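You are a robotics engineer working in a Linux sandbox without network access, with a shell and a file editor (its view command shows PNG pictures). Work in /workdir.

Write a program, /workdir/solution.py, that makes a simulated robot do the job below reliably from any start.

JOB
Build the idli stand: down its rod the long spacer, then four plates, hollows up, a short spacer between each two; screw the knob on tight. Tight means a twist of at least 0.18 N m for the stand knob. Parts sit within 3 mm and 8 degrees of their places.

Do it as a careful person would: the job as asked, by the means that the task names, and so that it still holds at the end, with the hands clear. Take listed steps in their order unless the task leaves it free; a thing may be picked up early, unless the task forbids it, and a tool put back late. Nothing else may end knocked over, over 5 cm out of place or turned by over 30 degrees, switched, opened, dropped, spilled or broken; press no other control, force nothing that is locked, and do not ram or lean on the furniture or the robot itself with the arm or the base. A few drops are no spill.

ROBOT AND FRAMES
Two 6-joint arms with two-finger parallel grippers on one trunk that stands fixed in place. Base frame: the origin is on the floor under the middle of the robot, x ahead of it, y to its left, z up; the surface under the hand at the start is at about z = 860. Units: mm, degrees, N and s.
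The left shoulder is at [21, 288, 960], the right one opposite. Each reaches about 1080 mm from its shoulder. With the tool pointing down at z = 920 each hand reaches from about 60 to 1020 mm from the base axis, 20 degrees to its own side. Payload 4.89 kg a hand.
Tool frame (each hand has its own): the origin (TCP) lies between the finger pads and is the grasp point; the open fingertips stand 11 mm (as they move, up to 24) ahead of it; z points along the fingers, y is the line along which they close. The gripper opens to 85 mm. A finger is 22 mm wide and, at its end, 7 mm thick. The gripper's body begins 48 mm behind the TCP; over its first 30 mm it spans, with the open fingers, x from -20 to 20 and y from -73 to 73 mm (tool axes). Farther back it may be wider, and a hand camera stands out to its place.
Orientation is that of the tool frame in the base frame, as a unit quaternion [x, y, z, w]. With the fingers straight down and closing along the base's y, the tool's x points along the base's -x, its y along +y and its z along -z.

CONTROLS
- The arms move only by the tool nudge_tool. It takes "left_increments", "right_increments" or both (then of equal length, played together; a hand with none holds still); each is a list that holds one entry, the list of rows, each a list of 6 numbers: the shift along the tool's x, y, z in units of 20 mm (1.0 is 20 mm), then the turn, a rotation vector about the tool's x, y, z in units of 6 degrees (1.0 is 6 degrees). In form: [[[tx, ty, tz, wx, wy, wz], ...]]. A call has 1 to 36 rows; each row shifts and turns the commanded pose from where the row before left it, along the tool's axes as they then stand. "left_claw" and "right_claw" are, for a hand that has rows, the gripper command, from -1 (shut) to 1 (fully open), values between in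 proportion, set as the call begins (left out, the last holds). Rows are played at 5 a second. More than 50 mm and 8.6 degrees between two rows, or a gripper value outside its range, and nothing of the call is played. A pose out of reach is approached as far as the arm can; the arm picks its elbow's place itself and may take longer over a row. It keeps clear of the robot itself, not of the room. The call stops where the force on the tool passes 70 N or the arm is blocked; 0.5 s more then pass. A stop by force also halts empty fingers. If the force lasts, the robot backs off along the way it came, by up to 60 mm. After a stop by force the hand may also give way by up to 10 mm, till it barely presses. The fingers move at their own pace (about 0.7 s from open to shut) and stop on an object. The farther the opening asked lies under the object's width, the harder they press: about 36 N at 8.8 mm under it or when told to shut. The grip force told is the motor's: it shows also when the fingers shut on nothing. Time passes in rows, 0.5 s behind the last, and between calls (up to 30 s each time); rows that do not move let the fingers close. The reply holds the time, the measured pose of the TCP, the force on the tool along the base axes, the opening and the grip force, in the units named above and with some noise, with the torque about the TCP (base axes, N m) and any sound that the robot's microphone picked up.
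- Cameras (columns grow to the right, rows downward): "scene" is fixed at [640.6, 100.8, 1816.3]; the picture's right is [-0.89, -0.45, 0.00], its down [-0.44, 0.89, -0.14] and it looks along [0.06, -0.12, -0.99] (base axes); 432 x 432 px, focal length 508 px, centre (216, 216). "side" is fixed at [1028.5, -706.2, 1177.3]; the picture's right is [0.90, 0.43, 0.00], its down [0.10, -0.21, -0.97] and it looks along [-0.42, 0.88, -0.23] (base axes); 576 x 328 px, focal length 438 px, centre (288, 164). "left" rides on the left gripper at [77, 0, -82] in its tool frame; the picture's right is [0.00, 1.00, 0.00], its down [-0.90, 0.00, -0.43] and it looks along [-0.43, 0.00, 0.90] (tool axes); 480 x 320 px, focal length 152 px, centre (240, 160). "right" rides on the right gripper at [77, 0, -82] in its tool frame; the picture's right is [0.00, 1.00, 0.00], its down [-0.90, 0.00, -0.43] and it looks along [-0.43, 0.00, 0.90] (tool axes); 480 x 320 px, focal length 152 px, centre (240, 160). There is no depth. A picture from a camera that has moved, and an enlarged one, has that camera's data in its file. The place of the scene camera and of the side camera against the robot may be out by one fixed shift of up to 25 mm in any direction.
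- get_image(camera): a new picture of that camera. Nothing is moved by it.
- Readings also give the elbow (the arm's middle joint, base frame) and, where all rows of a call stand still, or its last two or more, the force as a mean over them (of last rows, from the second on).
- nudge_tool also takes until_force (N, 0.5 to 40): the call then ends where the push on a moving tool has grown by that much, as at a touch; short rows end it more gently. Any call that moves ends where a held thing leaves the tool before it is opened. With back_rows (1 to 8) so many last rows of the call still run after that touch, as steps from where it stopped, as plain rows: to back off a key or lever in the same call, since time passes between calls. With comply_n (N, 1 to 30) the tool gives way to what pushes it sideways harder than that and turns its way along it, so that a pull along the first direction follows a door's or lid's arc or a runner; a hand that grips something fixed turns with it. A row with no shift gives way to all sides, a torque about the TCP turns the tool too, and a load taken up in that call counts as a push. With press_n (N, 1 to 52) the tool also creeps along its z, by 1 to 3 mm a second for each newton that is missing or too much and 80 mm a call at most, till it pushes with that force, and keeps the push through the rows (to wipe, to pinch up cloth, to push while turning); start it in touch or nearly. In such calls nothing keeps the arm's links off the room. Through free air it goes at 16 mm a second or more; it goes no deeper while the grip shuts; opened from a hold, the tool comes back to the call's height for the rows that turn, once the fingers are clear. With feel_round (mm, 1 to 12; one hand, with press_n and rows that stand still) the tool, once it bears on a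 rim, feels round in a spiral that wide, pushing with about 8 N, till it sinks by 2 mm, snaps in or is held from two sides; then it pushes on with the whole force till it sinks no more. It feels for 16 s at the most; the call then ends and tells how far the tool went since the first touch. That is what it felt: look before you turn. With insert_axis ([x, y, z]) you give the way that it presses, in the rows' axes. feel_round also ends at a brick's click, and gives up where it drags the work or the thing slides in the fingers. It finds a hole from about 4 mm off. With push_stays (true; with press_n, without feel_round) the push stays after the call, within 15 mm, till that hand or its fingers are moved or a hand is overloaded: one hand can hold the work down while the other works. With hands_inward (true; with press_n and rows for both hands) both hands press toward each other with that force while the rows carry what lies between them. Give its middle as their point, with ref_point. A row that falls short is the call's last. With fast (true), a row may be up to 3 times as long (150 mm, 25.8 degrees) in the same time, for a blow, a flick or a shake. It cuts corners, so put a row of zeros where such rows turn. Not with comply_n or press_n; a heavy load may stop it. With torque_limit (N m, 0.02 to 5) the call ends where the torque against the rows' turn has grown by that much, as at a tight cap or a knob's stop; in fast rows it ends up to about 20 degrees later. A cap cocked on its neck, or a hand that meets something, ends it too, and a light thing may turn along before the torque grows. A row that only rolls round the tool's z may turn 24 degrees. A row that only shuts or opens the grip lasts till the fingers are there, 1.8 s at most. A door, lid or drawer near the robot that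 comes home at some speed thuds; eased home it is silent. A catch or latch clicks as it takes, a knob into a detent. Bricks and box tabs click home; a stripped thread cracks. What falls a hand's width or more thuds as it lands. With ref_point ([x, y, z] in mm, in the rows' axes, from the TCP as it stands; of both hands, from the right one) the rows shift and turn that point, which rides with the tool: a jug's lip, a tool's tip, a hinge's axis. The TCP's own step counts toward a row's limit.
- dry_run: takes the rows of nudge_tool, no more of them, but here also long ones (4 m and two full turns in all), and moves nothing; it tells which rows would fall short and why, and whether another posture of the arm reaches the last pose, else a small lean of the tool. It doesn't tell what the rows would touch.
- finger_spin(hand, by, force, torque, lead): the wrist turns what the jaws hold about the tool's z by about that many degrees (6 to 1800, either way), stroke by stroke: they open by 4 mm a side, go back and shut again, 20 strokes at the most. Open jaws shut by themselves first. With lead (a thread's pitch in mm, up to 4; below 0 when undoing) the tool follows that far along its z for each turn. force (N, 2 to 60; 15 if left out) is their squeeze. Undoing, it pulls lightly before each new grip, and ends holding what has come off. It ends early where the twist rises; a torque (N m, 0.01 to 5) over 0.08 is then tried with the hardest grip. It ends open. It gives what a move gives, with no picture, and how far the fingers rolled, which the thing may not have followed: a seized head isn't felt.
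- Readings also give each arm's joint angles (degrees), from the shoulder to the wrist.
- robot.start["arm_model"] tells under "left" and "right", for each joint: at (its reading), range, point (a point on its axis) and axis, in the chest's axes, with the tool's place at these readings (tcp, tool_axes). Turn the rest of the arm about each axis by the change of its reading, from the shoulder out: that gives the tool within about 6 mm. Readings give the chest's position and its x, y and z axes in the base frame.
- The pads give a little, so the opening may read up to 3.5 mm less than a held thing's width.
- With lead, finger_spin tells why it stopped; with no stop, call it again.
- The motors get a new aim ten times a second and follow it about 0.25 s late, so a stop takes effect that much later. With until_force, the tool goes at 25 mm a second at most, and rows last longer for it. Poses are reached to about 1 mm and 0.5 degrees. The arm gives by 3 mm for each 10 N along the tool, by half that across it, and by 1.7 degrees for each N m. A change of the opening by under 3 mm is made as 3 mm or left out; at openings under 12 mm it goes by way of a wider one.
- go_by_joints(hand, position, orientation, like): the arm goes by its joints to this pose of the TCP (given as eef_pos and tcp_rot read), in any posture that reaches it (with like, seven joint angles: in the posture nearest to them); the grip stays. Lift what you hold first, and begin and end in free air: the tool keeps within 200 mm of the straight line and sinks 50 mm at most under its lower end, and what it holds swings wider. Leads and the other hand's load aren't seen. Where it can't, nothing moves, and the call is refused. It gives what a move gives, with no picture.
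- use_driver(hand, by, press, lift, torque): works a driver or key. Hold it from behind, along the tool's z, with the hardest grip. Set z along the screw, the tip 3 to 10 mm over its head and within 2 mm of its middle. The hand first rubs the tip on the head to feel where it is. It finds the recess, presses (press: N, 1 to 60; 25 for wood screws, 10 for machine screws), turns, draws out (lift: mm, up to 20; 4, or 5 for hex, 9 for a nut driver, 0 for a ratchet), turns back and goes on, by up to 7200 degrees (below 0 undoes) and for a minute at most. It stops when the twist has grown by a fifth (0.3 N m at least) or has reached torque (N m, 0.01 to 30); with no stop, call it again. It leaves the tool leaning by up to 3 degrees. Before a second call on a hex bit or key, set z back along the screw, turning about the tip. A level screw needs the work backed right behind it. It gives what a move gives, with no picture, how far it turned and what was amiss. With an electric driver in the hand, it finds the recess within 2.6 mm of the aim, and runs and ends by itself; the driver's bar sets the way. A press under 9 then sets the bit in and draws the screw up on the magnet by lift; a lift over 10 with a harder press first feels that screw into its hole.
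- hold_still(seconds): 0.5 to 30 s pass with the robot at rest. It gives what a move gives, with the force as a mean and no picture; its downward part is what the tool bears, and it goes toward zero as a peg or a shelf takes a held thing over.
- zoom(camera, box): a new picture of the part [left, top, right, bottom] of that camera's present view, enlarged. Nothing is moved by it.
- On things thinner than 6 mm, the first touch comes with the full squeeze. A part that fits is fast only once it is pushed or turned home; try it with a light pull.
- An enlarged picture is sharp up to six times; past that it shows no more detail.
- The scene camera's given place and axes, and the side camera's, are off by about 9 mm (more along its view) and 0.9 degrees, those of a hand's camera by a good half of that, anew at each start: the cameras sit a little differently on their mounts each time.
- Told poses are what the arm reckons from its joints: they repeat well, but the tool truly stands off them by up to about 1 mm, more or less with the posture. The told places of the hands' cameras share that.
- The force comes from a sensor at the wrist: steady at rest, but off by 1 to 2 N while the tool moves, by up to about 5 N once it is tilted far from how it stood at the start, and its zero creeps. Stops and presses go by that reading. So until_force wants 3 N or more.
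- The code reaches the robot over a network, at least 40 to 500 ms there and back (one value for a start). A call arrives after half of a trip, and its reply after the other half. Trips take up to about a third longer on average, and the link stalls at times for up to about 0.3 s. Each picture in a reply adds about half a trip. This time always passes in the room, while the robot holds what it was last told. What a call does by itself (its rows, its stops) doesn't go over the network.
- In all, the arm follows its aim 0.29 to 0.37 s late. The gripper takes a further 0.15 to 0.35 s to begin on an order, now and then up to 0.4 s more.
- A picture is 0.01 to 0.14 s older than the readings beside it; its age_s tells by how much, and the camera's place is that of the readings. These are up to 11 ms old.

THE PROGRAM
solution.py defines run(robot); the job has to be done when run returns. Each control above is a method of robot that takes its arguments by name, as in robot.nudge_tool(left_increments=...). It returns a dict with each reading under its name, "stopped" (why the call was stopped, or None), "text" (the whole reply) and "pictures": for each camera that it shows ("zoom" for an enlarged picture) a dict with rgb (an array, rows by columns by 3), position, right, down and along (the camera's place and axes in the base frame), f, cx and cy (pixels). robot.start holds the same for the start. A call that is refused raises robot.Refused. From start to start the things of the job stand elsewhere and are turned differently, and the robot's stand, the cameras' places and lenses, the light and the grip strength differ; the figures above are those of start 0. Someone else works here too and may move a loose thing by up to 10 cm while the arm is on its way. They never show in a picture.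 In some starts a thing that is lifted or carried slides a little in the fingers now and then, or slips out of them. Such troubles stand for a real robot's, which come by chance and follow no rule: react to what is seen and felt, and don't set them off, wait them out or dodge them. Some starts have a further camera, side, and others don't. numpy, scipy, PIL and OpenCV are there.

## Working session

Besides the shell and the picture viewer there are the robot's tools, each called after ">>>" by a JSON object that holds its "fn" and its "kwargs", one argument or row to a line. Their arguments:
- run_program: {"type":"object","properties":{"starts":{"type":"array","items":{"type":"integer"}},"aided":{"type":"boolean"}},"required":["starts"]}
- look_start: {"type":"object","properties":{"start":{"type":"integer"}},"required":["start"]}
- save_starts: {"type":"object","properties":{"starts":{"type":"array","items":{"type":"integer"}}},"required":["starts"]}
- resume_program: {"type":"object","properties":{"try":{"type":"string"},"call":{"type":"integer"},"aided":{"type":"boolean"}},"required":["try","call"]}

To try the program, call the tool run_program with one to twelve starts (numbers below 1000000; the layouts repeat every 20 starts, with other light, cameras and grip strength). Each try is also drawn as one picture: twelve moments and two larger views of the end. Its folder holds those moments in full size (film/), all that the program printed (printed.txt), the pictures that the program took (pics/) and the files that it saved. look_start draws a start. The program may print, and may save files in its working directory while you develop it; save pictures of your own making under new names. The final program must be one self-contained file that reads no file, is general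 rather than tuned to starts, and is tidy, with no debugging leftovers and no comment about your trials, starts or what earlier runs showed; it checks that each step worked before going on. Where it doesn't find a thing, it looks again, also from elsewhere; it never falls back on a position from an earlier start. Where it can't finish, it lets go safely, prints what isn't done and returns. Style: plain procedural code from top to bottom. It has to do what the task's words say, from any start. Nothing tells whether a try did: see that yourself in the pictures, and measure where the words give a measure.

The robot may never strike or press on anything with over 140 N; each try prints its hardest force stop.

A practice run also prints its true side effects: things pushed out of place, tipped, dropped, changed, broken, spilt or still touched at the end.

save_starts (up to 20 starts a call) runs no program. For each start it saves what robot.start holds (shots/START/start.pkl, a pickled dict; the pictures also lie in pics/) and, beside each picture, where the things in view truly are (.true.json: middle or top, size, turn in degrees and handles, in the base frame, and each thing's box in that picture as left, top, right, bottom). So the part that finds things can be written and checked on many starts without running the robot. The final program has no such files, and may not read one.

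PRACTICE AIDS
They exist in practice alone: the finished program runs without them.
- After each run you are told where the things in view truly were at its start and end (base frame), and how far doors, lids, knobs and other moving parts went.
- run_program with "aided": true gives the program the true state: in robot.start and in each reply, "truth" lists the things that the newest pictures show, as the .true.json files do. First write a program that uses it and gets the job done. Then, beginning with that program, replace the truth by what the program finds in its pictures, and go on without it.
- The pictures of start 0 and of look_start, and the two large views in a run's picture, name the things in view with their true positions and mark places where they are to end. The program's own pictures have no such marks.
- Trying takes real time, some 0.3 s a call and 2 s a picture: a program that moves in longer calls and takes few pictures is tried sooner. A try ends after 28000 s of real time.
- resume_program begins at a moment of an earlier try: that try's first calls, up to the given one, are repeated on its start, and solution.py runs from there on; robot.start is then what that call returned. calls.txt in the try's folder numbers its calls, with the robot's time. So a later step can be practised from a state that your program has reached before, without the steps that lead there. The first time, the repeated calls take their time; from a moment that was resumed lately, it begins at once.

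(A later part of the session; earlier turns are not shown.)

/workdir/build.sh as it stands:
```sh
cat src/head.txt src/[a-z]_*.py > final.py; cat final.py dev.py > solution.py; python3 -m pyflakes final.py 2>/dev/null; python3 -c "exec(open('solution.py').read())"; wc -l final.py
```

```bash
cd /workdir && sed -n 1040,1364p final.py
```

```text
    """Two banked grips just off an upturned plate's rim, to scoop it up and to lay it down again; or None.
    Scooping pushes the plate along a little, so it is best done away from the counter's edge."""
    around, plans = surroundings(job, part.middle, part), []
    for arm in job.arms:
        sides = []
        for side in (-1, 1):
            poses = [pose_with(LOWER_TIP * [1, side, 1], part.middle - 90 * direction(heading + 90 * side),
                               heading, 0, 60 * side) for heading in arm.side * np.arange(0, 400, 15)]
            sides.append(ranked(job, arm, poses, 72, around))
        plans += [*product(*sides), *product(*sides[::-1])]
    plans.sort(key=lambda plan: -2 * plan[0].score - 9 * inward_of(plan[0].pose)[0] - plan[1].score)
    for pick, put in plans:
        route = [pick.pose, *swing_over(part, pick, put)]
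        if all(reaches(pick.arm, pose) for start, end in zip(route, route[1:]) for pose in between(start, end)):
            return pick, put
    return None


# ---------------------------------------------------------------- handling the parts

def holds(arm):
    """Whether the part that a hand took is still between its fingers."""
    return arm.load is not None and reading(arm, "opening") > 9


def feel(arm, goal, force=5.0):
    """Goes to a pose slowly and stops at a touch. Returns how far short of it the hand ends."""
    move(arm, goal, step=5, until_force=force)
    return np.linalg.norm((arm.pose - goal)[:3])


def let_go(job, arm, gap):
    """Opens the fingers round a part and takes the hand away."""
    set_jaws(arm, gap)
    arm.load = None
    feel(arm, shifted(arm.pose, way_in(job, arm.pose)), 10)
    move(arm, overhead(job, arm.pose))


def reach_round(job, part, grip):
    """Checks that a part is still there and brings the open fingers round it. Returns whether they got there."""
    arm, size = grip.arm, SIZES[part.kind]
    hover = shifted(grip.pose, grip.way)
    travel(job, arm, overhead(job, hover))
    set_jaws(arm, grip.gap + 12)
    job.blocked = all(feel(arm, hover, 8) > 5 for _ in range(2))
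    picture = close_up(arm, part.middle + (size.half - 3) * part.axis, 55)
    seen = fit_near([picture], size.shape, part.middle, (5, 5, 0), part.axis)
    if job.blocked or seen.fit < 0.55:
        return False
    grip.pose, part.middle = shifted(grip.pose, seen.middle - part.middle), seen.middle
    set_jaws(arm, grip.gap)
    move(arm, shifted(grip.pose, 0.85 * grip.way))
    back = grip.way / np.linalg.norm(grip.way)
    short = feel(arm, grip.pose)
    if short > 1.5:
        move(arm, shifted(arm.pose, 1.5 * back))
        set_jaws(arm, grip.width + 3)
        short = feel(arm, grip.pose)
    if short > 0.7:
        move(arm, shifted(arm.pose, 0.7 * back))
    job.blocked = short > 6
    return not job.blocked


def pick_up(job, part, grip):
    """Takes a part and lifts it. Returns whether the hand holds it."""
    arm = grip.arm
    job.parts = [other for other in job.parts if other is not part]
    if reach_round(job, part, grip):
        set_jaws(arm, 0)
        grip.pose = arm.pose
        arm.load = SimpleNamespace(kind=part.kind, grip=grip, point=arm.axes.T @ (part.middle - arm.pose[:3]))
    if not holds(arm):
        job.doubt += 1.3
        job.misses.append(part.middle)
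        let_go(job, arm, max(grip.gap, reading(arm, "opening")))
        return False
    overlap = SIZES["plate"].radius + reach_of(part) + 6 - apart(part.middle + grip.way, job.rod)
    if overlap > 0 and part.middle[2] < top_deck(job)[2] - 20:
        outward = (part.middle + grip.way - job.rod) * [1, 1, 0] / apart(part.middle + grip.way, job.rod)
        grip.way = overlap * outward + (grip.way if grip.way[0] else 4 * UP)
    feel(arm, shifted(grip.pose, grip.way), 10)
    move(arm, overhead(job, arm.pose), CARRY)
    return holds(arm)


def set_down(job, arm, put=None):
    """Sets what a hand still holds down by touch: as planned, or else back where it was taken."""
    if holds(arm):
        put = put or arm.load.grip
        fly(job, arm, overhead(job, shifted(put.pose, put.way)), CARRY)
        for shift in (put.way, 3 * UP, -8 * UP):
            for _ in range(2):
                short = feel(arm, shifted(put.pose, shift), 4) if holds(arm) else 0
                if short < 18:
                    break
            if short > 2 and shift is not put.way:
                break
        let_go(job, arm, put.gap)
    arm.load = None


def track_down(job, kind, spot):
    """Looks for a part where it should be; if it isn't there, or the hand met something, for everything."""
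    if not inspect(job, spot, kind) or job.blocked:
        take_stock(job)


def turn_over(job, part, pick, put):
    """Scoops an upturned plate up by its rim, swings it through the vertical and lays it down on its other side."""
    arm = pick.arm
    job.parts = [other for other in job.parts if other is not part]
    travel(job, arm, overhead(job, pick.pose)[:5])
    set_jaws(arm, 85)
    arm.pose = np.r_[arm.pose, 0]
    move(arm, overhead(job, pick.pose))
    job.blocked = feel(arm, shifted(pick.pose, -13 * UP), 4) > 6
    if not job.blocked:
        feel(arm, shifted(arm.pose, 29 * inward_of(pick.pose) + UP), 10)
        set_jaws(arm, 0)
        for pose in swing_over(part, pick, put):
            if reading(arm, "opening") > 3:
                feel(arm, pose, 10)
        set_jaws(arm, 30)
        feel(arm, shifted(arm.pose, -30 * arm.axes[:, 2]), 10)
    move(arm, overhead(job, arm.pose))
    move(arm, np.r_[arm.pose[:5], 0])
    arm.pose = arm.pose[:5]


def shift_part(job, part):
    """Deals with a part that can't be used as it lies, or else with one in its way:
    an upturned plate is turned over, any other part is set on a free spot, turned toward upright."""
    for other in sorted(job.parts, key=lambda other: apart(other.middle, part.middle)):
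        if apart(other.middle, part.middle) > reach_of(other) + 100:
            continue
        if other.kind == "plate" and lean_of(other) > 90:
            if plan := plan_turning(job, other):
                turn_over(job, other, *plan)
                return track_down(job, other.kind, other.middle)
        elif plan := plan_shift(job, other):
            pick, put, spot = plan
            taken = pick_up(job, other, pick)
            set_down(job, put.arm, put)
            return track_down(job, other.kind, spot if taken else other.middle)
    raise GiveUp(f"the {part.kind} lies where no hand can take it")


def in_hand(arm):
    """The mouth of the held part's bore in the tool frame; None if the part is gone or sits askew."""
    if not holds(arm):
        return None
    kind, size = arm.load.kind, SIZES[arm.load.kind]
    place, axes = measured(arm)
    due = place + axes @ arm.load.point
    picture = close_up(arm, due + (size.half - 5) * UP, 50)
    seen = fit_near([picture], size.shape, due, (4, 4, 12))
    if kind == "plate":
        seen = refine([close_up(arm, due, 170)], kind, seen.middle, UP, may_tilt=True)
    if seen.fit < 0.4 or apart(seen.middle, due) > 3 or lean_of(seen) > 3.5:
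        return None
    return axes.T @ (seen.middle + size.mouth * seen.axis - place)


def sight_rod(job, arm, poses):
    """Corrects the rod's place by what the hand's own camera sees from some poses. Returns whether it is there."""
    shape, mark = ("hub", top_deck(job)) if arm.load.kind == "knob" else ("rod", job.rod)
    pictures = []
    for pose in poses:
        fly(job, arm, pose, CARRY)
        if not holds(arm):
            return False
        pictures.append(close_up(arm, job.rod, 45))
    seen = fit_near(pictures, shape, mark, (15, 15, 0))
    job.blocked = seen.fit < 0.5
    if not job.blocked:
        job.rod = job.rod + seen.middle - mark
    return not job.blocked


def lower_on_rod(arm, seat_z):
    """Lowers the hand to a height, and gives way to the side where the part catches. Returns how far short it ends."""
    free = reading(arm, "force")
    for _ in range(10):
        feel(arm, np.r_[arm.pose[:2], seat_z - 7, arm.pose[3:]], 4)
        short = arm.pose[2] - seat_z
        if short < 3.5 or not holds(arm):
            break
        push = (reading(arm, "force") - free)[:2]
        move(arm, shifted(arm.pose, np.r_[0.5 * push / max(np.linalg.norm(push), 0.5), 1.5]))
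    return short


def is_seated(job, kind):
    """Whether a part shows on top of the stack, in its place."""
    size, seat = SIZES[kind], seat_of(job, kind)
    pictures = look_round(job, seat + size.half * UP, 60)
    seen = fit_near(pictures, size.shape, seat, (6, 6, 17))
    if seen.fit < 0.5 or not -3.5 < seen.middle[2] - seat[2] < 2.2:
        return False
    job.rod = np.r_[seen.middle[:2], job.rod[2]]
    return True


def thread(job, kind, put):
    """Lowers the spacer or plate in a hand down the rod. Returns whether it has left the hand there."""
    arm = put.arm
    for _ in range(3):
        mouth = in_hand(arm) if sight_rod(job, arm, sighting_poses(job, kind, put.pose)) else None
        if mouth is None:
            break
        above = pose_with(mouth, job.rod + 15 * UP, *put.pose[3:])
        if not fly(job, arm, above, CARRY) and holds(arm):
            break
        depth = job.rod[2] - seat_of(job, kind)[2] - SIZES[kind].mouth
        if not holds(arm) or lower_on_rod(arm, above[2] - 15 - depth) < depth - 10 or not holds(arm):
            set_jaws(arm, put.gap)
            arm.load = None
            feel(arm, shifted(arm.pose, -50 * arm.axes[:, 2]), 8)
            return True
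    return False


def twist(arm, angle, step, **options):
    """Turns the upright tool clockwise, as seen from above. Returns why it stopped early, or None."""
    count = int(np.ceil(angle / step))
    stopped = play(arm, [[0, 0, 0, 0, 0, angle / count / 6]] * count, **options)
    place, arm.axes = measured(arm)
    heading = np.degrees(np.arctan2(arm.axes[1, 0], arm.axes[0, 0]))
    arm.pose = np.r_[place, arm.pose[3] - (arm.pose[3] - heading + 10) % 360 + 10, 0]
    return stopped


def regrip(arm, pose):
    """Lets go of the knob on the rod, goes to a pose and shuts the fingers again. Returns the idle torque reading."""
    set_jaws(arm, KNOB_GAP)
    move(arm, shifted(arm.pose, 8 * UP))
    move(arm, shifted(pose, 4 * UP))
    move(arm, pose)
    idle = reading(arm, "wrist_torque")[2]
    set_jaws(arm, 0)
    return idle


def tighten(arm, idle):
    """Turns the seated knob on in small steps. Returns the twist that it took in two steps running.
    The hand presses down so that the foot stays put, about as hard as it can without sliding down the knob."""
    height, press, twists = arm.pose[2], 17.0, [0.0]
    while len(twists) < 45 and min(twists[-2:]) < TIGHT:
        twist(arm, 4, 2, press_n=press, push_stays=True)
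        twists.append(abs(reading(arm, "wrist_torque")[2] - idle))
        press = min(press + 0.5, 30)
        if arm.pose[2] < height - 4:
            regrip(arm, np.r_[arm.pose[:2], height, arm.pose[3:]])
            press -= 4
    return np.minimum(twists[1:], twists[:-1]).max()


def screw_on(job, arm):
    """Runs the knob in a hand down the thread and tightens it. Returns whether it has left the hand there."""
    first, last = stroke_range(arm, job.rod + 95 * UP)
    sightings = [np.r_[job.rod + 95 * UP, heading, 0] for heading in (first - 180, first)]
    mouth = in_hand(arm) if sight_rod(job, arm, sightings) else None
    if mouth is None:
        return False
    seated = pose_with(KNOB_HOLD, seat_of(job, "knob"), first, 0)
    on_tip = job.rod[2] - 3 + mouth[2]
    move(arm, np.r_[seated[:2], on_tip + 15, first, 0], CARRY)
    if not holds(arm) or lower_on_rod(arm, on_tip - 1.5) > 3.5:
        return False
    idle = []
    for _ in range(14):
        stopped = holds(arm) and twist(arm, arm.pose[3] - last, 15, press_n=10, torque_limit=0.12)
        height = np.clip(arm.pose[2] - seated[2], 0, 6)
        idle.append(regrip(arm, shifted(seated, height * UP)))
        if not holds(arm) or stopped and height < 3:
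            break
    job.twist = tighten(arm, np.mean(idle)) if holds(arm) else 0.0
    let_go(job, arm, KNOB_GAP)
    return True


def put_on(job, kind):
    """Gets the next part onto the rod, whatever befalls it on the way."""
    job.doubt = 0
    for _ in range(20):
        part = next_part(job, kind)
        plan = None
        if lean_of(part) < SIZES[kind].askew:
            plan = plan_screwing(job, part) if kind == "knob" else plan_threading(job, part)
        if plan is None:
            shift_part(job, part)
            job.doubt += 0.7
            continue
        pick, put = plan
        if pick_up(job, part, pick):
            left_there = screw_on(job, pick.arm) if kind == "knob" else thread(job, kind, put)
            if left_there and is_seated(job, kind):
                return
        job.doubt += 0.7
        set_down(job, pick.arm)
        track_down(job, kind, part.middle)
        if missing(job, kind) and is_seated(job, kind):
            return
    raise GiveUp(f"the {kind} could not be put on")


def run(robot):
    job = SimpleNamespace(arms=[make_arm(robot, "left"), make_arm(robot, "right")], counter=COUNTER, rod=None,
                          parts=[], maybe=[], misses=[], done=[], blocked=False, twist=0.0, doubt=0,
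                          chance=np.random.default_rng(0))
    try:
        find_board(job)
        for kind in ORDER:
            put_on(job, kind)
            job.done.append(kind)
        if job.twist < TIGHT - 0.07:
            raise GiveUp("the knob could not be turned tight")
        print(f"The stand is built; its knob took a twist of {job.twist:.2f} N m.")
    except (GiveUp, robot.Refused) as trouble:
        print(f"Not finished: {trouble}. Still to be put on: {', '.join(ORDER[len(job.done):]) or 'nothing'}.")
    for arm in job.arms:
        set_down(job, arm)
        fly(job, arm, arm.rest)
```

```bash
cd /workdir && cat dev.py; cat lg.sh; sed -n 318,398p final.py
```

```text
# ======================= development logging (not part of the final program)
import time as _time, pickle as _pickle
np.set_printoptions(precision=1,suppress=True,linewidth=220)
_G=SimpleNamespace(truth=[],clock=0,depth=0,calls=0,log=None,job=None)
_NAME={'knob':'stand knob','long spacer':'long spacer','short spacer':'short spacer','plate':'idli plate','hub':'idli plate','rod':'idli stand foot'}
def _say(*a):
    print('%4d %5.0f'%(_G.calls,_G.clock),'  '*_G.depth+' '.join(str(x) for x in a),file=_G.log,flush=True)
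def _fmt(x):
    if isinstance(x,SimpleNamespace):
        if hasattr(x,'side'): return x.name
        if hasattr(x,'fit'):
            s='%s@%s lean%.1f fit%.2f'%(x.kind,x.middle,lean_of(x),x.fit)
            T=[t for t in _G.truth if t['name']==_NAME[x.kind]]
            if T:
                off=np.array([0,0,77.2 if x.kind=='rod' else 0])
                t=min(T,key=lambda t:np.linalg.norm(t['centre']+off-x.middle)); s+=' (err%s T%s)'%(x.middle-t['centre']-off,t['tilt'])
            return s
        if hasattr(x,'gap'): return '<%s %s way%s w%.0f g%.0f sc%.0f>'%(x.arm.name,x.pose,x.way,x.width,x.gap,x.score)
        return ''
    if isinstance(x,(tuple,list)): return '('+','.join(_fmt(v) for v in x)+')' if len(x)<8 else '[..]'
    if isinstance(x,dict): return 'pic'
    if isinstance(x,np.ndarray) and x.size>12: return '[..]'
    if isinstance(x,(float,np.floating)): return '%.2f'%x
    return str(x)[:60] if isinstance(x,str) else str(x)
def _wrap(name,enter=False,extra=None):
    f=globals()[name]
    def g(*a,**k):
        if enter: _say('>',name,*[_fmt(v) for v in a]); _G.depth+=1
        t=_time.process_time()
        try: r=f(*a,**k)
        finally:
            if enter: _G.depth-=1
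        dt=_time.process_time()-t
        _say('<' if enter else '-',name,*([] if enter else [_fmt(v) for v in a[1:2]]),'=',_fmt(r),extra(*a) if extra else '','%.0fs'%dt if dt>2 else '')
        return r
    globals()[name]=g
def _state(arm,*a): return 'at%s F%s Tz%.2f op%s G%s'%(measured(arm)[0],reading(arm,'force'),reading(arm,'wrist_torque')[2],reading(arm,'opening'),reading(arm,'finger_force'))
for _n in ('take_stock','pick_up','reach_round','set_down','shift_part','thread','screw_on','track_down','inspect','inspect_dish','is_seated','in_hand'): _wrap(_n,True)
for _n in ('fit_near','next_part','fit_loose','plan_threading','plan_screwing','plan_shift','enlist'): _wrap(_n)
for _n in ('feel','twist','regrip','lower_on_rod','tighten'): _wrap(_n,extra=_state)
_wrap('calibrate',extra=lambda job,arm,p:'%s %.2f'%(np.round(arm.lens,2).tolist(),arm.counter))
_wrap('trace_board',extra=lambda job,p:(job.board.middle,job.board.half) if hasattr(job,'board') else '')
_wrap('trace_front',extra=lambda job,p:job.front)
_wrap('map_clutter',extra=lambda job,p:len(job.clutter))
class _Robot:
    def __init__(s,r): s.r=r; s.start=r.start; s.Refused=r.Refused
    def __getattr__(s,n):
        def f(**k):
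            r=getattr(s.r,n)(**k); _G.calls+=1; _G.clock=r.get('clock',_G.clock)
            if r.get('pictures'): _G.truth=r.get('truth',[])
            st=r.get('stopped')
            if st and 'as much as was asked' not in st and 'torque grew' not in st: _say('!! STOP',st[:150])
            for l in r['text'].split('\n'):
                if 'so far' not in l and not l.startswith(('clock','left_','right_','chest','stopped','right joints','left joints')) and n=='nudge_tool' and l.strip(): _say('| ',l[:200])
            return r
        return f
_run=run
def run(robot):
    _G.log=open('log.txt','w'); _run(_Robot(robot)); print('cpu %.0f'%_time.process_time())
_wrap('plan_turning'); _wrap('turn_over',True); _wrap('fit_plate')
# summary of troubles in logs: sh lg.sh 023
for d in runs/$1_*; do echo "== $d $(grep -h 'tighten' $d/log.txt | sed 's/.*= \([0-9.]*\).*\(G.*\)/\1 \2/') steps $(grep -c 'twist 4 ' $d/log.txt)"; grep -E "STOP|\|  |< reach_round = False|> shift_part|> take_stock|< in_hand = None|< is_seated = False|< thread = False|> inspect_dish" $d/log.txt | grep -v "so far" | sed 's/; the commanded.*//; s/  */ /g' | cut -c1-110 | tail -n +2; done
    step = grid[0, 1, 0] - grid[0, 0, 0]
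    seen = (sample(1 - blueness(picture), pixels) > 0.9) & ((pixels[..., 1] - picture["cy"]) / picture["f"] < 0.75)
    grey = sample(log_colours(picture).mean(2), pixels) * seen
    fine, coarse = (blur(grey, mm / step) / (blur(np.float32(seen), mm / step) + 1e-6) for mm in (1.3, 5))
    return (fine - coarse) * seen


def tie_points(job, pictures, reach):
    """Pixels of the same speckles of the counter in each two pictures."""
    grid = level_grid(job, 1.5, job.counter)
    grains = [grain(picture, grid) for picture in pictures]
    half, wide = 11, 11 + reach
    ties = []
    for i, j in zip(*np.triu_indices(len(pictures), 1)):
        pairs = []
        for row in range(wide, grid.shape[0] - wide, 20):
            for column in range(wide, grid.shape[1] - wide, 20):
                patch = grains[i][row - half:row + half + 1, column - half:column + half + 1]
                field = grains[j][row - wide:row + wide + 1, column - wide:column + wide + 1]
                if not (patch.all() and field.all()):
                    continue
                fit = cv2.matchTemplate(field, patch, cv2.TM_CCOEFF_NORMED)
                v, u = np.unravel_index(fit.argmax(), fit.shape)
                if fit[v, u] > 0.8 and 0 < min(u, v) and max(u, v) < 2 * reach:
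                    shift = [at - reach + (c - a) / (4 * b - 2 * a - 2 * c + 1e-9)
                             for at, (a, b, c) in ((u, fit[v, u - 1:u + 2]), (v, fit[v - 1:v + 2, u]))]
                    pairs.append([grid[row, column], grid[row, column] + 1.5 * np.r_[shift, 0]])
        if len(pairs) > 4:
            here, there = np.swapaxes(pairs, 0, 1)
            ties.append((i, j, project(pictures[i], here), project(pictures[j], there)))
    return ties


def calibrate(job, arm, pictures):
    """Finds how a hand's camera sits on its mount, and the counter's height, from the counter's speckles."""
    def misfit(guess):
        placed = [with_lens(picture, guess) for picture in pictures]
        return np.concatenate([(on_level(placed[i], here, guess[6]) - on_level(placed[j], there, guess[6])).ravel()
                               for i, j, here, there in ties])

    guess = np.r_[np.zeros(6), job.counter]
    for reach, loss in ((12, "soft_l1"), (3, "cauchy")):
        ties = tie_points(job, [with_lens(picture, guess) for picture in pictures], reach)
        if len(ties) < 3:
            raise GiveUp(f"the {arm.name} camera could not be calibrated")
        guess = least_squares(misfit, guess, loss=loss, f_scale=0.3).x
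    arm.lens, arm.counter = guess[:6], guess[6]


def mark_bare(job, pictures):
    """Notes in each picture where it shows bare board, or bare counter: speckles that two more pictures share."""
    grid = level_grid(job, 2.0, job.counter)
    grains = [grain(picture, grid) for picture in pictures]
    powers = [blur(pattern ** 2, 2.2) for pattern in grains]
    for picture, pattern, power in zip(pictures, grains, powers):
        likeness = np.sort([2 * blur(pattern * other, 2.2) / (power + strength + 2e-4)
                            for other, strength in zip(grains, powers) if other is not pattern], 0)[-2]
        rows, columns = np.indices(picture["rgb"].shape[:2]) + 0.5
        places = on_level(picture, np.dstack([columns, rows]), job.counter)
        counter = sample(np.clip((likeness - 0.6) / 0.25, 0, 1), (places - grid[0, 0])[..., :2] / 2 + 0.5)
        bare = np.maximum(counter, blueness(picture))
        picture["bare"] = np.dstack([bare, np.maximum(bare, rows < picture["cy"] + 0.05 * picture["f"])])


def see_through(pictures, points):
    """How many pictures see bare surface behind some points, and how many have them in view."""
    return np.moveaxis(sum(sample(picture["bare"], project(picture, points)) for picture in pictures), -1, 0)


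def trace_board(job, pictures):
    """Finds the blue board's outline in some pictures. Returns whether it is there."""
    grid = level_grid(job, 2.0, job.counter + BOARD)
    votes = sum(sample(blueness(picture), project(picture, grid)) for picture in pictures)
    blue = ndimage.binary_opening(votes > max(0.7, 0.2 * len(pictures)), iterations=2)
    patches = ndimage.label(ndimage.binary_dilation(blue, iterations=20))[0] * blue  # the plates cut the blue apart
    areas = np.bincount(patches.ravel(), minlength=2)[1:] * 4
    if areas.max() < 30000:
        return False
    outline = cv2.minAreaRect(np.float32(grid[patches == areas.argmax() + 1][:, :2]))
    job.board = SimpleNamespace(middle=np.array(outline[0]), half=np.array(outline[1]) / 2,
                                axes=np.array([direction(outline[2])[:2], direction(outline[2] + 90)[:2]]))
```

```bash
cd /workdir && sed -i "s/'hub':'idli plate',/'hub':'idli plate','upturned plate':'idli plate',/" dev.py && sh build.sh && (cat final.py dev.py hook_fuzz.txt; echo "_WHICH=[1,3,5,7];_NDROP=2") > solution.py && python -m py_compile solution.py && echo ok
```

```text
1364 final.py
ok
```

>>> {"fn": "run_program", "kwargs": {
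  "starts": [301],
  "aided": true
}}

```text
start 301: the program ran to its end; ended at 3894 s after 1400 calls; force stops 0; side effects: none; picture: runs/031_start301/film.png
truly, at the start (base frame, mm): long spacer middle [775.0, -40.0, 881.0], turned -90.0 degrees; idli plate middle [750.0, 225.0, 880.0], turned -90.0 degrees; short spacer middle [712.0, -92.0, 875.0], turned 83.0 degrees; idli plate middle [900.0, 225.0, 880.0], turned -65.0 degrees; short spacer middle [715.0, -160.0, 875.0], turned -90.0 degrees; idli plate middle [900.0, 50.0, 880.0], turned -40.0 degrees; short spacer middle [698.0, -32.0, 875.0], turned -14.0 degrees; idli plate middle [900.0, -125.0, 880.0], turned -15.0 degrees; stand knob middle [755.0, -162.0, 882.0], turned 169.0 degrees; idli stand foot middle [750.0, 50.0, 944.0], turned -90.0 degrees; coconut half middle [740.0, -390.0, 885.0], turned -90.0 degrees; peanut meal bowl middle [700.0, -490.0, 879.0], turned -90.0 degrees; blue parts board middle [825.0, 50.0, 864.0], turned -90.0 degrees
truly, at the end (base frame, mm): long spacer middle [749.0, 49.0, 893.0], turned -70.0 degrees; idli plate middle [749.0, 49.0, 940.0], turned -96.0 degrees; short spacer middle [749.0, 49.0, 959.0], turned 100.0 degrees; idli plate middle [693.0, 108.0, 933.0], turned -114.0 degrees; short spacer middle [749.0, 49.0, 989.0], turned -56.0 degrees; idli plate middle [749.0, 49.0, 910.0], turned -53.0 degrees; short spacer middle [749.0, 49.0, 929.0], turned -6.0 degrees; idli plate middle [749.0, 49.0, 970.0], turned -18.0 degrees; stand knob middle [755.0, -162.0, 882.0], turned 170.0 degrees; peanut meal bowl middle [700.0, -490.0, 879.0], turned -90.0 degrees
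truly, parts that move: coconut scraper crank turns from 0 (shut) to 360 (open) degrees: 0 at the start, 0 to 0 on the way, 0 at the end; lime press lever turns from 0 (shut) to 100 (open) degrees: 100 at the start, 100 to 100 on the way, 100 at the end; coffee mill crank turns from 0 (shut) to 360 (open) degrees: 0 at the start, 0 to 0 on the way, 0 at the end; puri press lid turns from 0 (shut) to 100 (open) degrees: 100 at the start, 100 to 100 on the way, 100 at the end
Not finished: no plate was found. Still to be put on: plate, knob.
cpu 622
```

```bash
cd /workdir && grep -n -E "FUZZ|STOP|\|  |take_stock|shift_part|turn_over|is_seated =|fit_plate|next_part" runs/031_start301/log.txt | cut -c1-200 | head -80
```

```text
2:   6    14 > take_stock 
10:  51   102     - fit_plate [748.4 223.6 860. ] = plate@[749.5 223.6 880.4] lean0.3 fit1.90 (err[-0.5 -1.4  0.4] T0)  
15:  59   124     - fit_plate [896.4  47.6 860. ] = plate@[899.5  48.4 880.3] lean0.5 fit1.86 (err[-0.5 -1.6  0.3] T0)  
20:  68   157     - fit_plate [ 896.4 -126.4  860. ] = plate@[ 899.5 -126.   880.1] lean0.7 fit1.54 (err[-0.5 -1.   0.1] T0)  
25:  77   186     - fit_plate [898.4 223.6 860. ] = plate@[899.7 223.6 880.4] lean0.6 fit1.80 (err[-0.3 -1.4  0.4] T0)  
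59: 112   282 < take_stock = None  18s
60: 112   282 - next_part long spacer = long spacer@[774.2 -41.3 881. ] lean0.0 fit1.16 (err[-0.8 -1.3 -0. ] T0)  18s
81: 143   372 < is_seated = True  
82: 143   372 - next_part plate = plate@[899.5  48.4 880. ] lean0.0 fit1.86 (err[-0.5 -1.6 -0. ] T0)  
93: 155   412   !! FUZZ drop plate [ 874.4   35.8 1085.4   41.5   45. ]
94: 156   415   |  heard: thud
95: 157   418   !! FUZZ after at[ 874.4   35.6 1086.3] F[ 0.6  0.3 -0.3] Tz-0.04 op0.0 G19.4
104: 166   445     - fit_plate [899.5  49.1 860. ] = plate@[873.4  39.9 880.3] lean0.4 fit1.89 (err[-0.6 -1.1  0.3] T0)  6s
108: 166   445 - next_part plate = plate@[873.4  39.9 880. ] lean0.0 fit1.89 (err[-0.6 -1.1 -0. ] T0)  
129: 196   533 < is_seated = True  
130: 196   533 - next_part short spacer = short spacer@[697.3 -33.3 875. ] lean0.0 fit1.23 (err[-0.7 -1.3 -0. ] T0)  
153: 230   622 < is_seated = True  
154: 230   622 - next_part plate = plate@[749.5 223.6 880. ] lean0.0 fit1.90 (err[-0.5 -1.4 -0. ] T0)  
175: 262   712 < is_seated = True  
176: 262   712 - next_part short spacer = short spacer@[711.2 -93.1 875. ] lean0.0 fit1.23 (err[-0.8 -1.1 -0. ] T0)  
201: 301   809 < is_seated = True  
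202: 301   809 - next_part plate = plate@[ 899.5 -126.   880. ] lean0.0 fit1.54 (err[-0.5 -1.  -0. ] T0)  
210: 312   846   !! STOP stopped in row 8 (right hand): the held thing left the tool; the commanded pose is now the measured one
218: 321   870     - fit_plate [ 899.4 -125.3  860. ] = plate@[ 900.1 -124.   880.3] lean0.3 fit1.68 (err[ 0.1 -1.   0.3] T0)  
222: 321   870 - next_part plate = plate@[ 900.1 -124.   880. ] lean0.0 fit1.68 (err[ 0.1 -1.  -0. ] T0)  
244: 358   974 < is_seated = True  
245: 358   974 - next_part short spacer = short spacer@[ 714.1 -161.2  875. ] lean0.0 fit1.22 (err[-0.9 -1.2 -0. ] T0)  
254: 370  1016   !! STOP stopped in row 5 (left hand): the held thing left the tool; the commanded pose is now the measured one
265: 378  1036   > take_stock 
277: 433  1162       - fit_plate [899.7 223.6 860. ] = plate@[899.1 223.7 880.6] lean0.8 fit1.63 (err[-0.9 -1.3  0.6] T0)  
287: 440  1183   < take_stock = None  6s
289: 440  1183 - next_part short spacer = short spacer@[ 712.6 -182.3  875. ] lean0.0 fit1.21 (err[-0.4 -1.3 -0. ] T0)  
310: 470  1267 < is_seated = True  
311: 470  1267 - next_part plate = plate@[899.1 223.7 880. ] lean0.0 fit1.63 (err[-0.9 -1.3 -0. ] T0)  
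322: 483  1313   !! FUZZ drop plate [ 714.5   90.1 1085.   -60.    45. ]
323: 485  1319   !! FUZZ after at[ 714.8   89.7 1085.3] F[ 0.4 -0.6 -1.6] Tz0.01 op0.0 G19.7
332: 493  1340     - fit_plate [899.7 223.4 860. ] = plate@[908.6 243.7 864.7] lean179.4 fit0.21 (err[159.6 194.7 -45.3] T0)  6s
335: 493  1340   > take_stock 
349: 544  1452       - fit_plate [ 746.4 -400.4  860. ] = plate@[ 721.4 -395.9  882. ] lean161.9 fit0.41 (err[ -27.6 -444.9  -28. ] T0)  8s
356: 552  1478       - fit_plate [ 956.4 -384.4  860. ] = plate@[ 964.4 -372.   881. ] lean164.5 fit0.39 (err[ 215.4 -421.   -29. ] T0)  8s
363: 559  1503       - fit_plate [726.4 505.6 860. ] = plate@[749.5 508.8 901.8] lean161.7 fit0.23 (err[ 56.5 400.8 -31.2] T76)  8s
370: 566  1529       - fit_plate [ 550.4 -596.4  860. ] = plate@[ 559.3 -633.8  878.7] lean167.5 fit0.25 (err[-189.7 -682.8  -31.3] T0)  9s
377: 573  1552       - fit_plate [580.4 637.6 860. ] = plate@[621.9 631.9 884.3] lean13.8 fit0.23 (err[-71.1 523.9 -48.7] T76)  8s
384: 581  1578       - fit_plate [876.4 565.6 860. ] = plate@[839.9 551.6 901.2] lean158.0 fit0.24 (err[146.9 443.6 -31.8] T76)  8s
391: 591  1614       - fit_plate [1040.4  615.6  860. ] = plate@[1042.2  575.   899.4] lean165.6 fit0.51 (err[349.2 467.  -33.6] T76)  7s
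398: 626  1678       - fit_plate [ 750.4 -394.4  860. ] = plate@[ 724.1 -388.9  886.9] lean161.6 fit0.43 (err[ -24.9 -437.9  -23.1] T0)  8s
405: 634  1704       - fit_plate [ 952.4 -384.4  860. ] = plate@[ 962.9 -390.6  880.8] lean166.6 fit0.40 (err[ 213.9 -439.6  -29.2] T0)  6s
412: 642  1728       - fit_plate [ 798.4 -620.4  860. ] = plate@[ 822.1 -624.1  888.7] lean19.4 fit0.24 (err[  73.1 -673.1  -21.3] T0)  6s
419: 649  1753       - fit_plate [726.4 505.6 860. ] = plate@[748.6 509.3 902.4] lean161.5 fit0.24 (err[ 55.6 401.3 -30.6] T76)  7s
426: 656  1776       - fit_plate [ 698.4 -494.4  860. ] = plate@[ 730.1 -504.6  889.8] lean15.7 fit0.29 (err[ -18.9 -553.6  -20.2] T0)  7s
433: 662  1795       - fit_plate [ 464.4 -702.4  860. ] = plate@[ 467.9 -705.5  863.1] lean177.1 fit0.27 (err[-281.1 -754.5  -46.9] T0)  6s
440: 669  1815       - fit_plate [580.4 637.6 860. ] = plate@[625.1 644.5 881.6] lean167.5 fit0.24 (err[-67.9 536.5 -51.4] T76)  7s
447: 677  1842       - fit_plate [876.4 565.6 860. ] = plate@[835.8 568.5 907. ] lean158.2 fit0.25 (err[142.8 460.5 -26. ] T76)  7s
454: 687  1876       - fit_plate [1040.4  615.6  860. ] = plate@[1049.9  588.4  895.3] lean168.6 fit0.49 (err[356.9 480.4 -37.7] T76)  6s
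461: 722  1942       - fit_plate [ 750.4 -396.4  860. ] = plate@[ 724.1 -389.   886.8] lean161.6 fit0.40 (err[ -24.9 -438.   -23.2] T0)  8s
468: 730  1968       - fit_plate [ 954.4 -384.4  860. ] = plate@[ 958.9 -393.5  878.9] lean160.4 fit0.39 (err[ 209.9 -442.5  -31.1] T0)  7s
475: 738  1994       - fit_plate [ 796.4 -620.4  860. ] = plate@[ 820.9 -624.9  885.6] lean18.9 fit0.24 (err[  71.9 -673.9  -24.4] T0)  7s
482: 744  2012       - fit_plate [ 698.4 -494.4  860. ] = plate@[ 721.3 -508.7  899.5] lean163.0 fit0.30 (err[ -27.7 -557.7  -10.5] T0)  7s
489: 750  2029       - fit_plate [ 464.4 -702.4  860. ] = plate@[ 467.9 -705.   865.9] lean179.0 fit0.23 (err[-281.1 -754.   -44.1] T0)  7s
496: 761  2072       - fit_plate [1028.4  651.6  860. ] = plate@[1059.1  601.7  890. ] lean162.7 fit0.34 (err[366.1 493.7 -43. ] T76)  7s
503: 767  2091       - fit_plate [480.4 779.6 860. ] = plate@[470.2 798.1 859.2] lean178.4 fit0.26 (err[-222.8  690.1  -73.8] T76)  7s
510: 773  2109       - fit_plate [722.4 509.6 860. ] = plate@[730.4 542.3 900.8] lean159.8 fit0.26 (err[ 37.4 434.3 -32.2] T76)  7s
517: 808  2175       - fit_plate [ 748.4 -394.4  860. ] = plate@[ 724.4 -389.2  886.5] lean161.0 fit0.39 (err[ -24.6 -438.2  -23.5] T0)  7s
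524: 816  2201       - fit_plate [ 954.4 -382.4  860. ] = plate@[ 951.8 -387.8  888.3] lean161.9 fit0.31 (err[ 202.8 -436.8  -21.7] T0)  7s
531: 827  2242       - fit_plate [1028.4  651.6  860. ] = plate@[1059.7  602.5  890. ] lean161.7 fit0.35 (err[366.7 494.5 -43. ] T76)  7s
538: 833  2260       - fit_plate [480.4 779.6 860. ] = plate@[470.5 798.  858.9] lean178.1 fit0.29 (err[-222.5  690.   -74.1] T76)  7s
545: 839  2283       - fit_plate [1102.4 -688.4  860. ] = plate@[1138.3 -650.2  893.1] lean15.0 fit0.49 (err[ 389.3 -699.2  -16.9] T0)  4s
552: 846  2306       - fit_plate [722.4 509.6 860. ] = plate@[745.  512.1 904.9] lean160.3 fit0.26 (err[ 52.  404.1 -28.1] T76)  7s
559: 855  2338       - fit_plate [ 764.4 -642.4  860. ] = plate@[ 751.  -632.8  892.4] lean20.1 fit0.28 (err[   2.  -681.8  -17.6] T0)  8s
566: 893  2423       - fit_plate [ 748.4 -394.4  860. ] = plate@[ 723.9 -388.7  886.8] lean161.3 fit0.41 (err[ -25.1 -437.7  -23.2] T0)  8s
573: 901  2450       - fit_plate [ 954.4 -382.4  860. ] = plate@[ 959.6 -392.2  881.1] lean19.0 fit0.31 (err[ 210.6 -441.2  -28.9] T0)  8s
580: 907  2474       - fit_plate [1102.4 -688.4  860. ] = plate@[1137.2 -652.9  892.6] lean17.6 fit0.48 (err[ 388.2 -701.9  -17.4] T0)  4s
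587: 916  2506       - fit_plate [704.4 749.6 860. ] = plate@[698.7 711.4 875.7] lean174.2 fit0.26 (err[  5.7 603.4 -57.3] T76)  8s
594: 925  2539       - fit_plate [ 764.4 -642.4  860. ] = plate@[ 748.4 -637.3  896.6] lean19.1 fit0.25 (err[  -0.6 -686.3  -13.4] T0)  7s
598: 925  2539   < take_stock = None  279s
602: 934  2576 < is_seated = False  
603: 934  2576 > take_stock 
617: 985  2683     - fit_plate [ 746.4 -400.4  860. ] = plate@[ 757.5 -393.3  877.6] lean168.8 fit0.39 (err[   8.5 -442.3  -32.4] T0)  7s
624: 993  2709     - fit_plate [ 956.4 -384.4  860. ] = plate@[ 954.1 -374.1  886.5] lean162.0 fit0.39 (err[ 205.1 -423.1  -23.5] T0)  7s
631:1000  2733     - fit_plate [726.4 505.6 860. ] = plate@[747.  510.8 901.6] lean162.1 fit0.23 (err[ 54.  402.8 -31.4] T76)  7s
```

View /workdir/runs/031_start301/film.png

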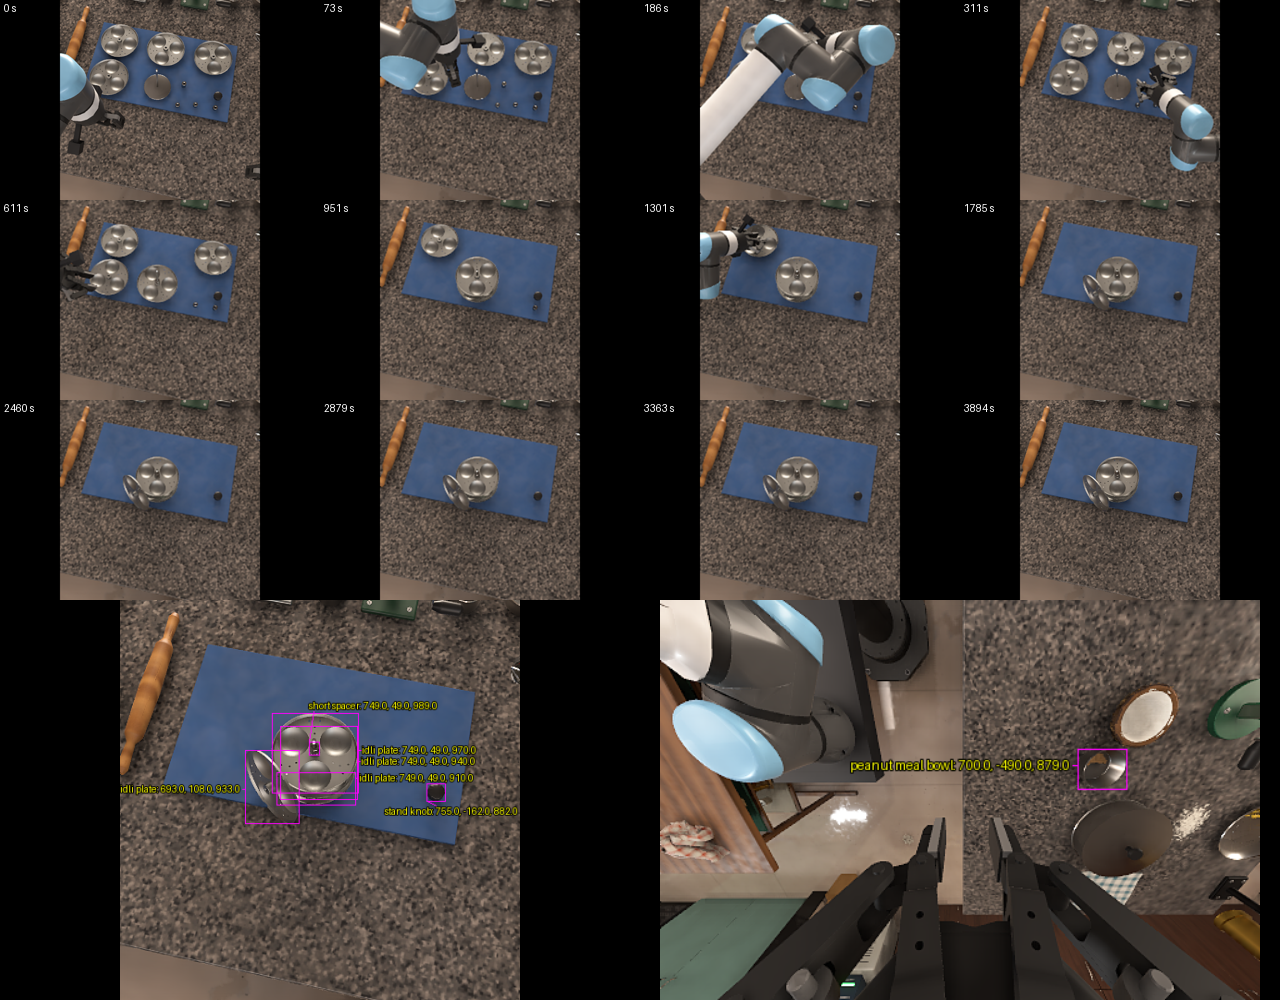

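```bash
cd /workdir && for d in runs/02[2-8]_*; do [ -f $d/log.txt ] && awk -v d=$d '/next_part/{k=$5" "$6} /> pick_up/{ph="pick"} /< pick_up/{ph="carry"} /> in_hand/{ph="inhand"} /< in_hand/{ph="after_inhand"} /left the tool/{print d, k, ph, $2}' $d/log.txt; done | cut -c1-120
```

```text
runs/023_start109 plate = pick 249
runs/023_start109 plate = pick 539
runs/024_start103 plate = pick 768
runs/024_start111 plate = pick 562
runs/025_start132 long spacer pick 253
runs/025_start132 plate = pick 1092
runs/025_start132 short spacer pick 1223
runs/025_start132 knob = pick 1555
runs/025_start138 plate = pick 514
runs/025_start138 plate = pick 741
runs/026_start132 knob = pick 2027
runs/026_start132 knob = carry 2724
runs/027_start200 plate = pick 694
runs/027_start204 long spacer pick 760
runs/027_start206 long spacer pick 300
runs/027_start208 plate = pick 351
runs/027_start208 short spacer pick 498
runs/027_start209 plate = pick 594
runs/028_start210 long spacer carry 248
runs/028_start210 long spacer carry 796
runs/028_start210 plate = carry 1570
runs/028_start212 plate = pick 308
runs/028_start212 short spacer pick 738
runs/028_start215 plate = pick 576
```

>>> {"fn": "run_program", "kwargs": {
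  "starts": [303,305,307,309,311,313,315],
  "aided": true
}}

```text
start 303: the simulator could not run this start; take another

start 305: the simulator could not run this start; take another

start 307: the simulator could not run this start; take another

start 309: the simulator could not run this start; take another

start 311: the simulator could not run this start; take another

start 313: the simulator could not run this start; take another

start 315: the simulator could not run this start; take another
```

```bash
cd /workdir && df -h . /tmp | cat && du -sh runs && ls -d runs/03* && ls runs/032_* 2>/dev/null | head; free -g | head -2
```

```text
Filesystem      Size  Used Avail Use% Mounted on
/dev/vda        252G  5.0G   77G   7% /
/dev/vda        252G  5.0G   77G   7% /
3.3G	runs
runs/030_start301
runs/030_start303
runs/030_start305
runs/030_start307
runs/030_start309
runs/030_start311
runs/030_start313
runs/030_start315
runs/031_start301
               total        used        free      shared  buff/cache   available
Mem:               3           0           3           0           0           3
```

>>> {"fn": "run_program", "kwargs": {
  "starts": [323],
  "aided": true
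}}

```text
start 323: the program ran to its end; ended at 1503 s after 710 calls; force stops 0; side effects: none; picture: runs/033_start323/film.png
truly, at the start (base frame, mm): long spacer middle [725.0, 10.0, 881.0], turned -90.0 degrees; idli plate middle [700.0, 275.0, 880.0], turned -90.0 degrees; short spacer middle [665.0, -50.0, 875.0], turned -90.0 degrees; idli plate middle [850.0, 275.0, 880.0], turned -65.0 degrees; short spacer middle [673.0, -106.0, 875.0], turned -63.0 degrees; idli plate middle [850.0, 100.0, 880.0], turned -40.0 degrees; short spacer middle [665.0, 10.0, 875.0], turned -90.0 degrees; idli plate middle [850.0, -75.0, 880.0], turned -15.0 degrees; stand knob middle [636.0, -211.0, 874.0], turned 166.0 degrees; coconut half middle [690.0, -340.0, 885.0], turned -90.0 degrees; peanut meal bowl middle [650.0, -440.0, 879.0], turned -90.0 degrees; idli stand foot middle [700.0, 100.0, 944.0], turned -90.0 degrees; coconut scraper crank middle [910.0, -277.0, 970.0], turned to 0.0 degrees (shut 0.0, open 360.0)
truly, at the end (base frame, mm): long spacer middle [701.0, 98.0, 893.0], turned -93.0 degrees; idli plate middle [701.0, 98.0, 940.0], turned -96.0 degrees; short spacer middle [701.0, 98.0, 959.0], turned -115.0 degrees; idli plate middle [700.0, 98.0, 1000.0], turned -130.0 degrees; short spacer middle [701.0, 98.0, 989.0], turned -68.0 degrees; idli plate middle [701.0, 98.0, 910.0], turned -76.0 degrees; short spacer middle [701.0, 98.0, 929.0], turned -104.0 degrees; idli plate middle [700.0, 98.0, 970.0], turned 13.0 degrees; stand knob middle [700.0, 98.0, 1026.0], turned -120.0 degrees; peanut meal bowl middle [650.0, -440.0, 879.0], turned -90.0 degrees; coconut half middle [690.0, -340.0, 885.0], turned -90.0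 degrees
truly, parts that move: coconut scraper crank turns from 0 (shut) to 360 (open) degrees: 0 at the start, 0 to 0 on the way, 0 at the end; lime press lever turns from 0 (shut) to 100 (open) degrees: 100 at the start, 100 to 100 on the way, 100 at the end; coffee mill crank turns from 0 (shut) to 360 (open) degrees: 0 at the start, 0 to 0 on the way, 0 at the end; puri press lid turns from 0 (shut) to 100 (open) degrees: 100 at the start, 100 to 100 on the way, 100 at the end
The stand is built; its knob took a twist of 0.31 N m.
cpu 76
```

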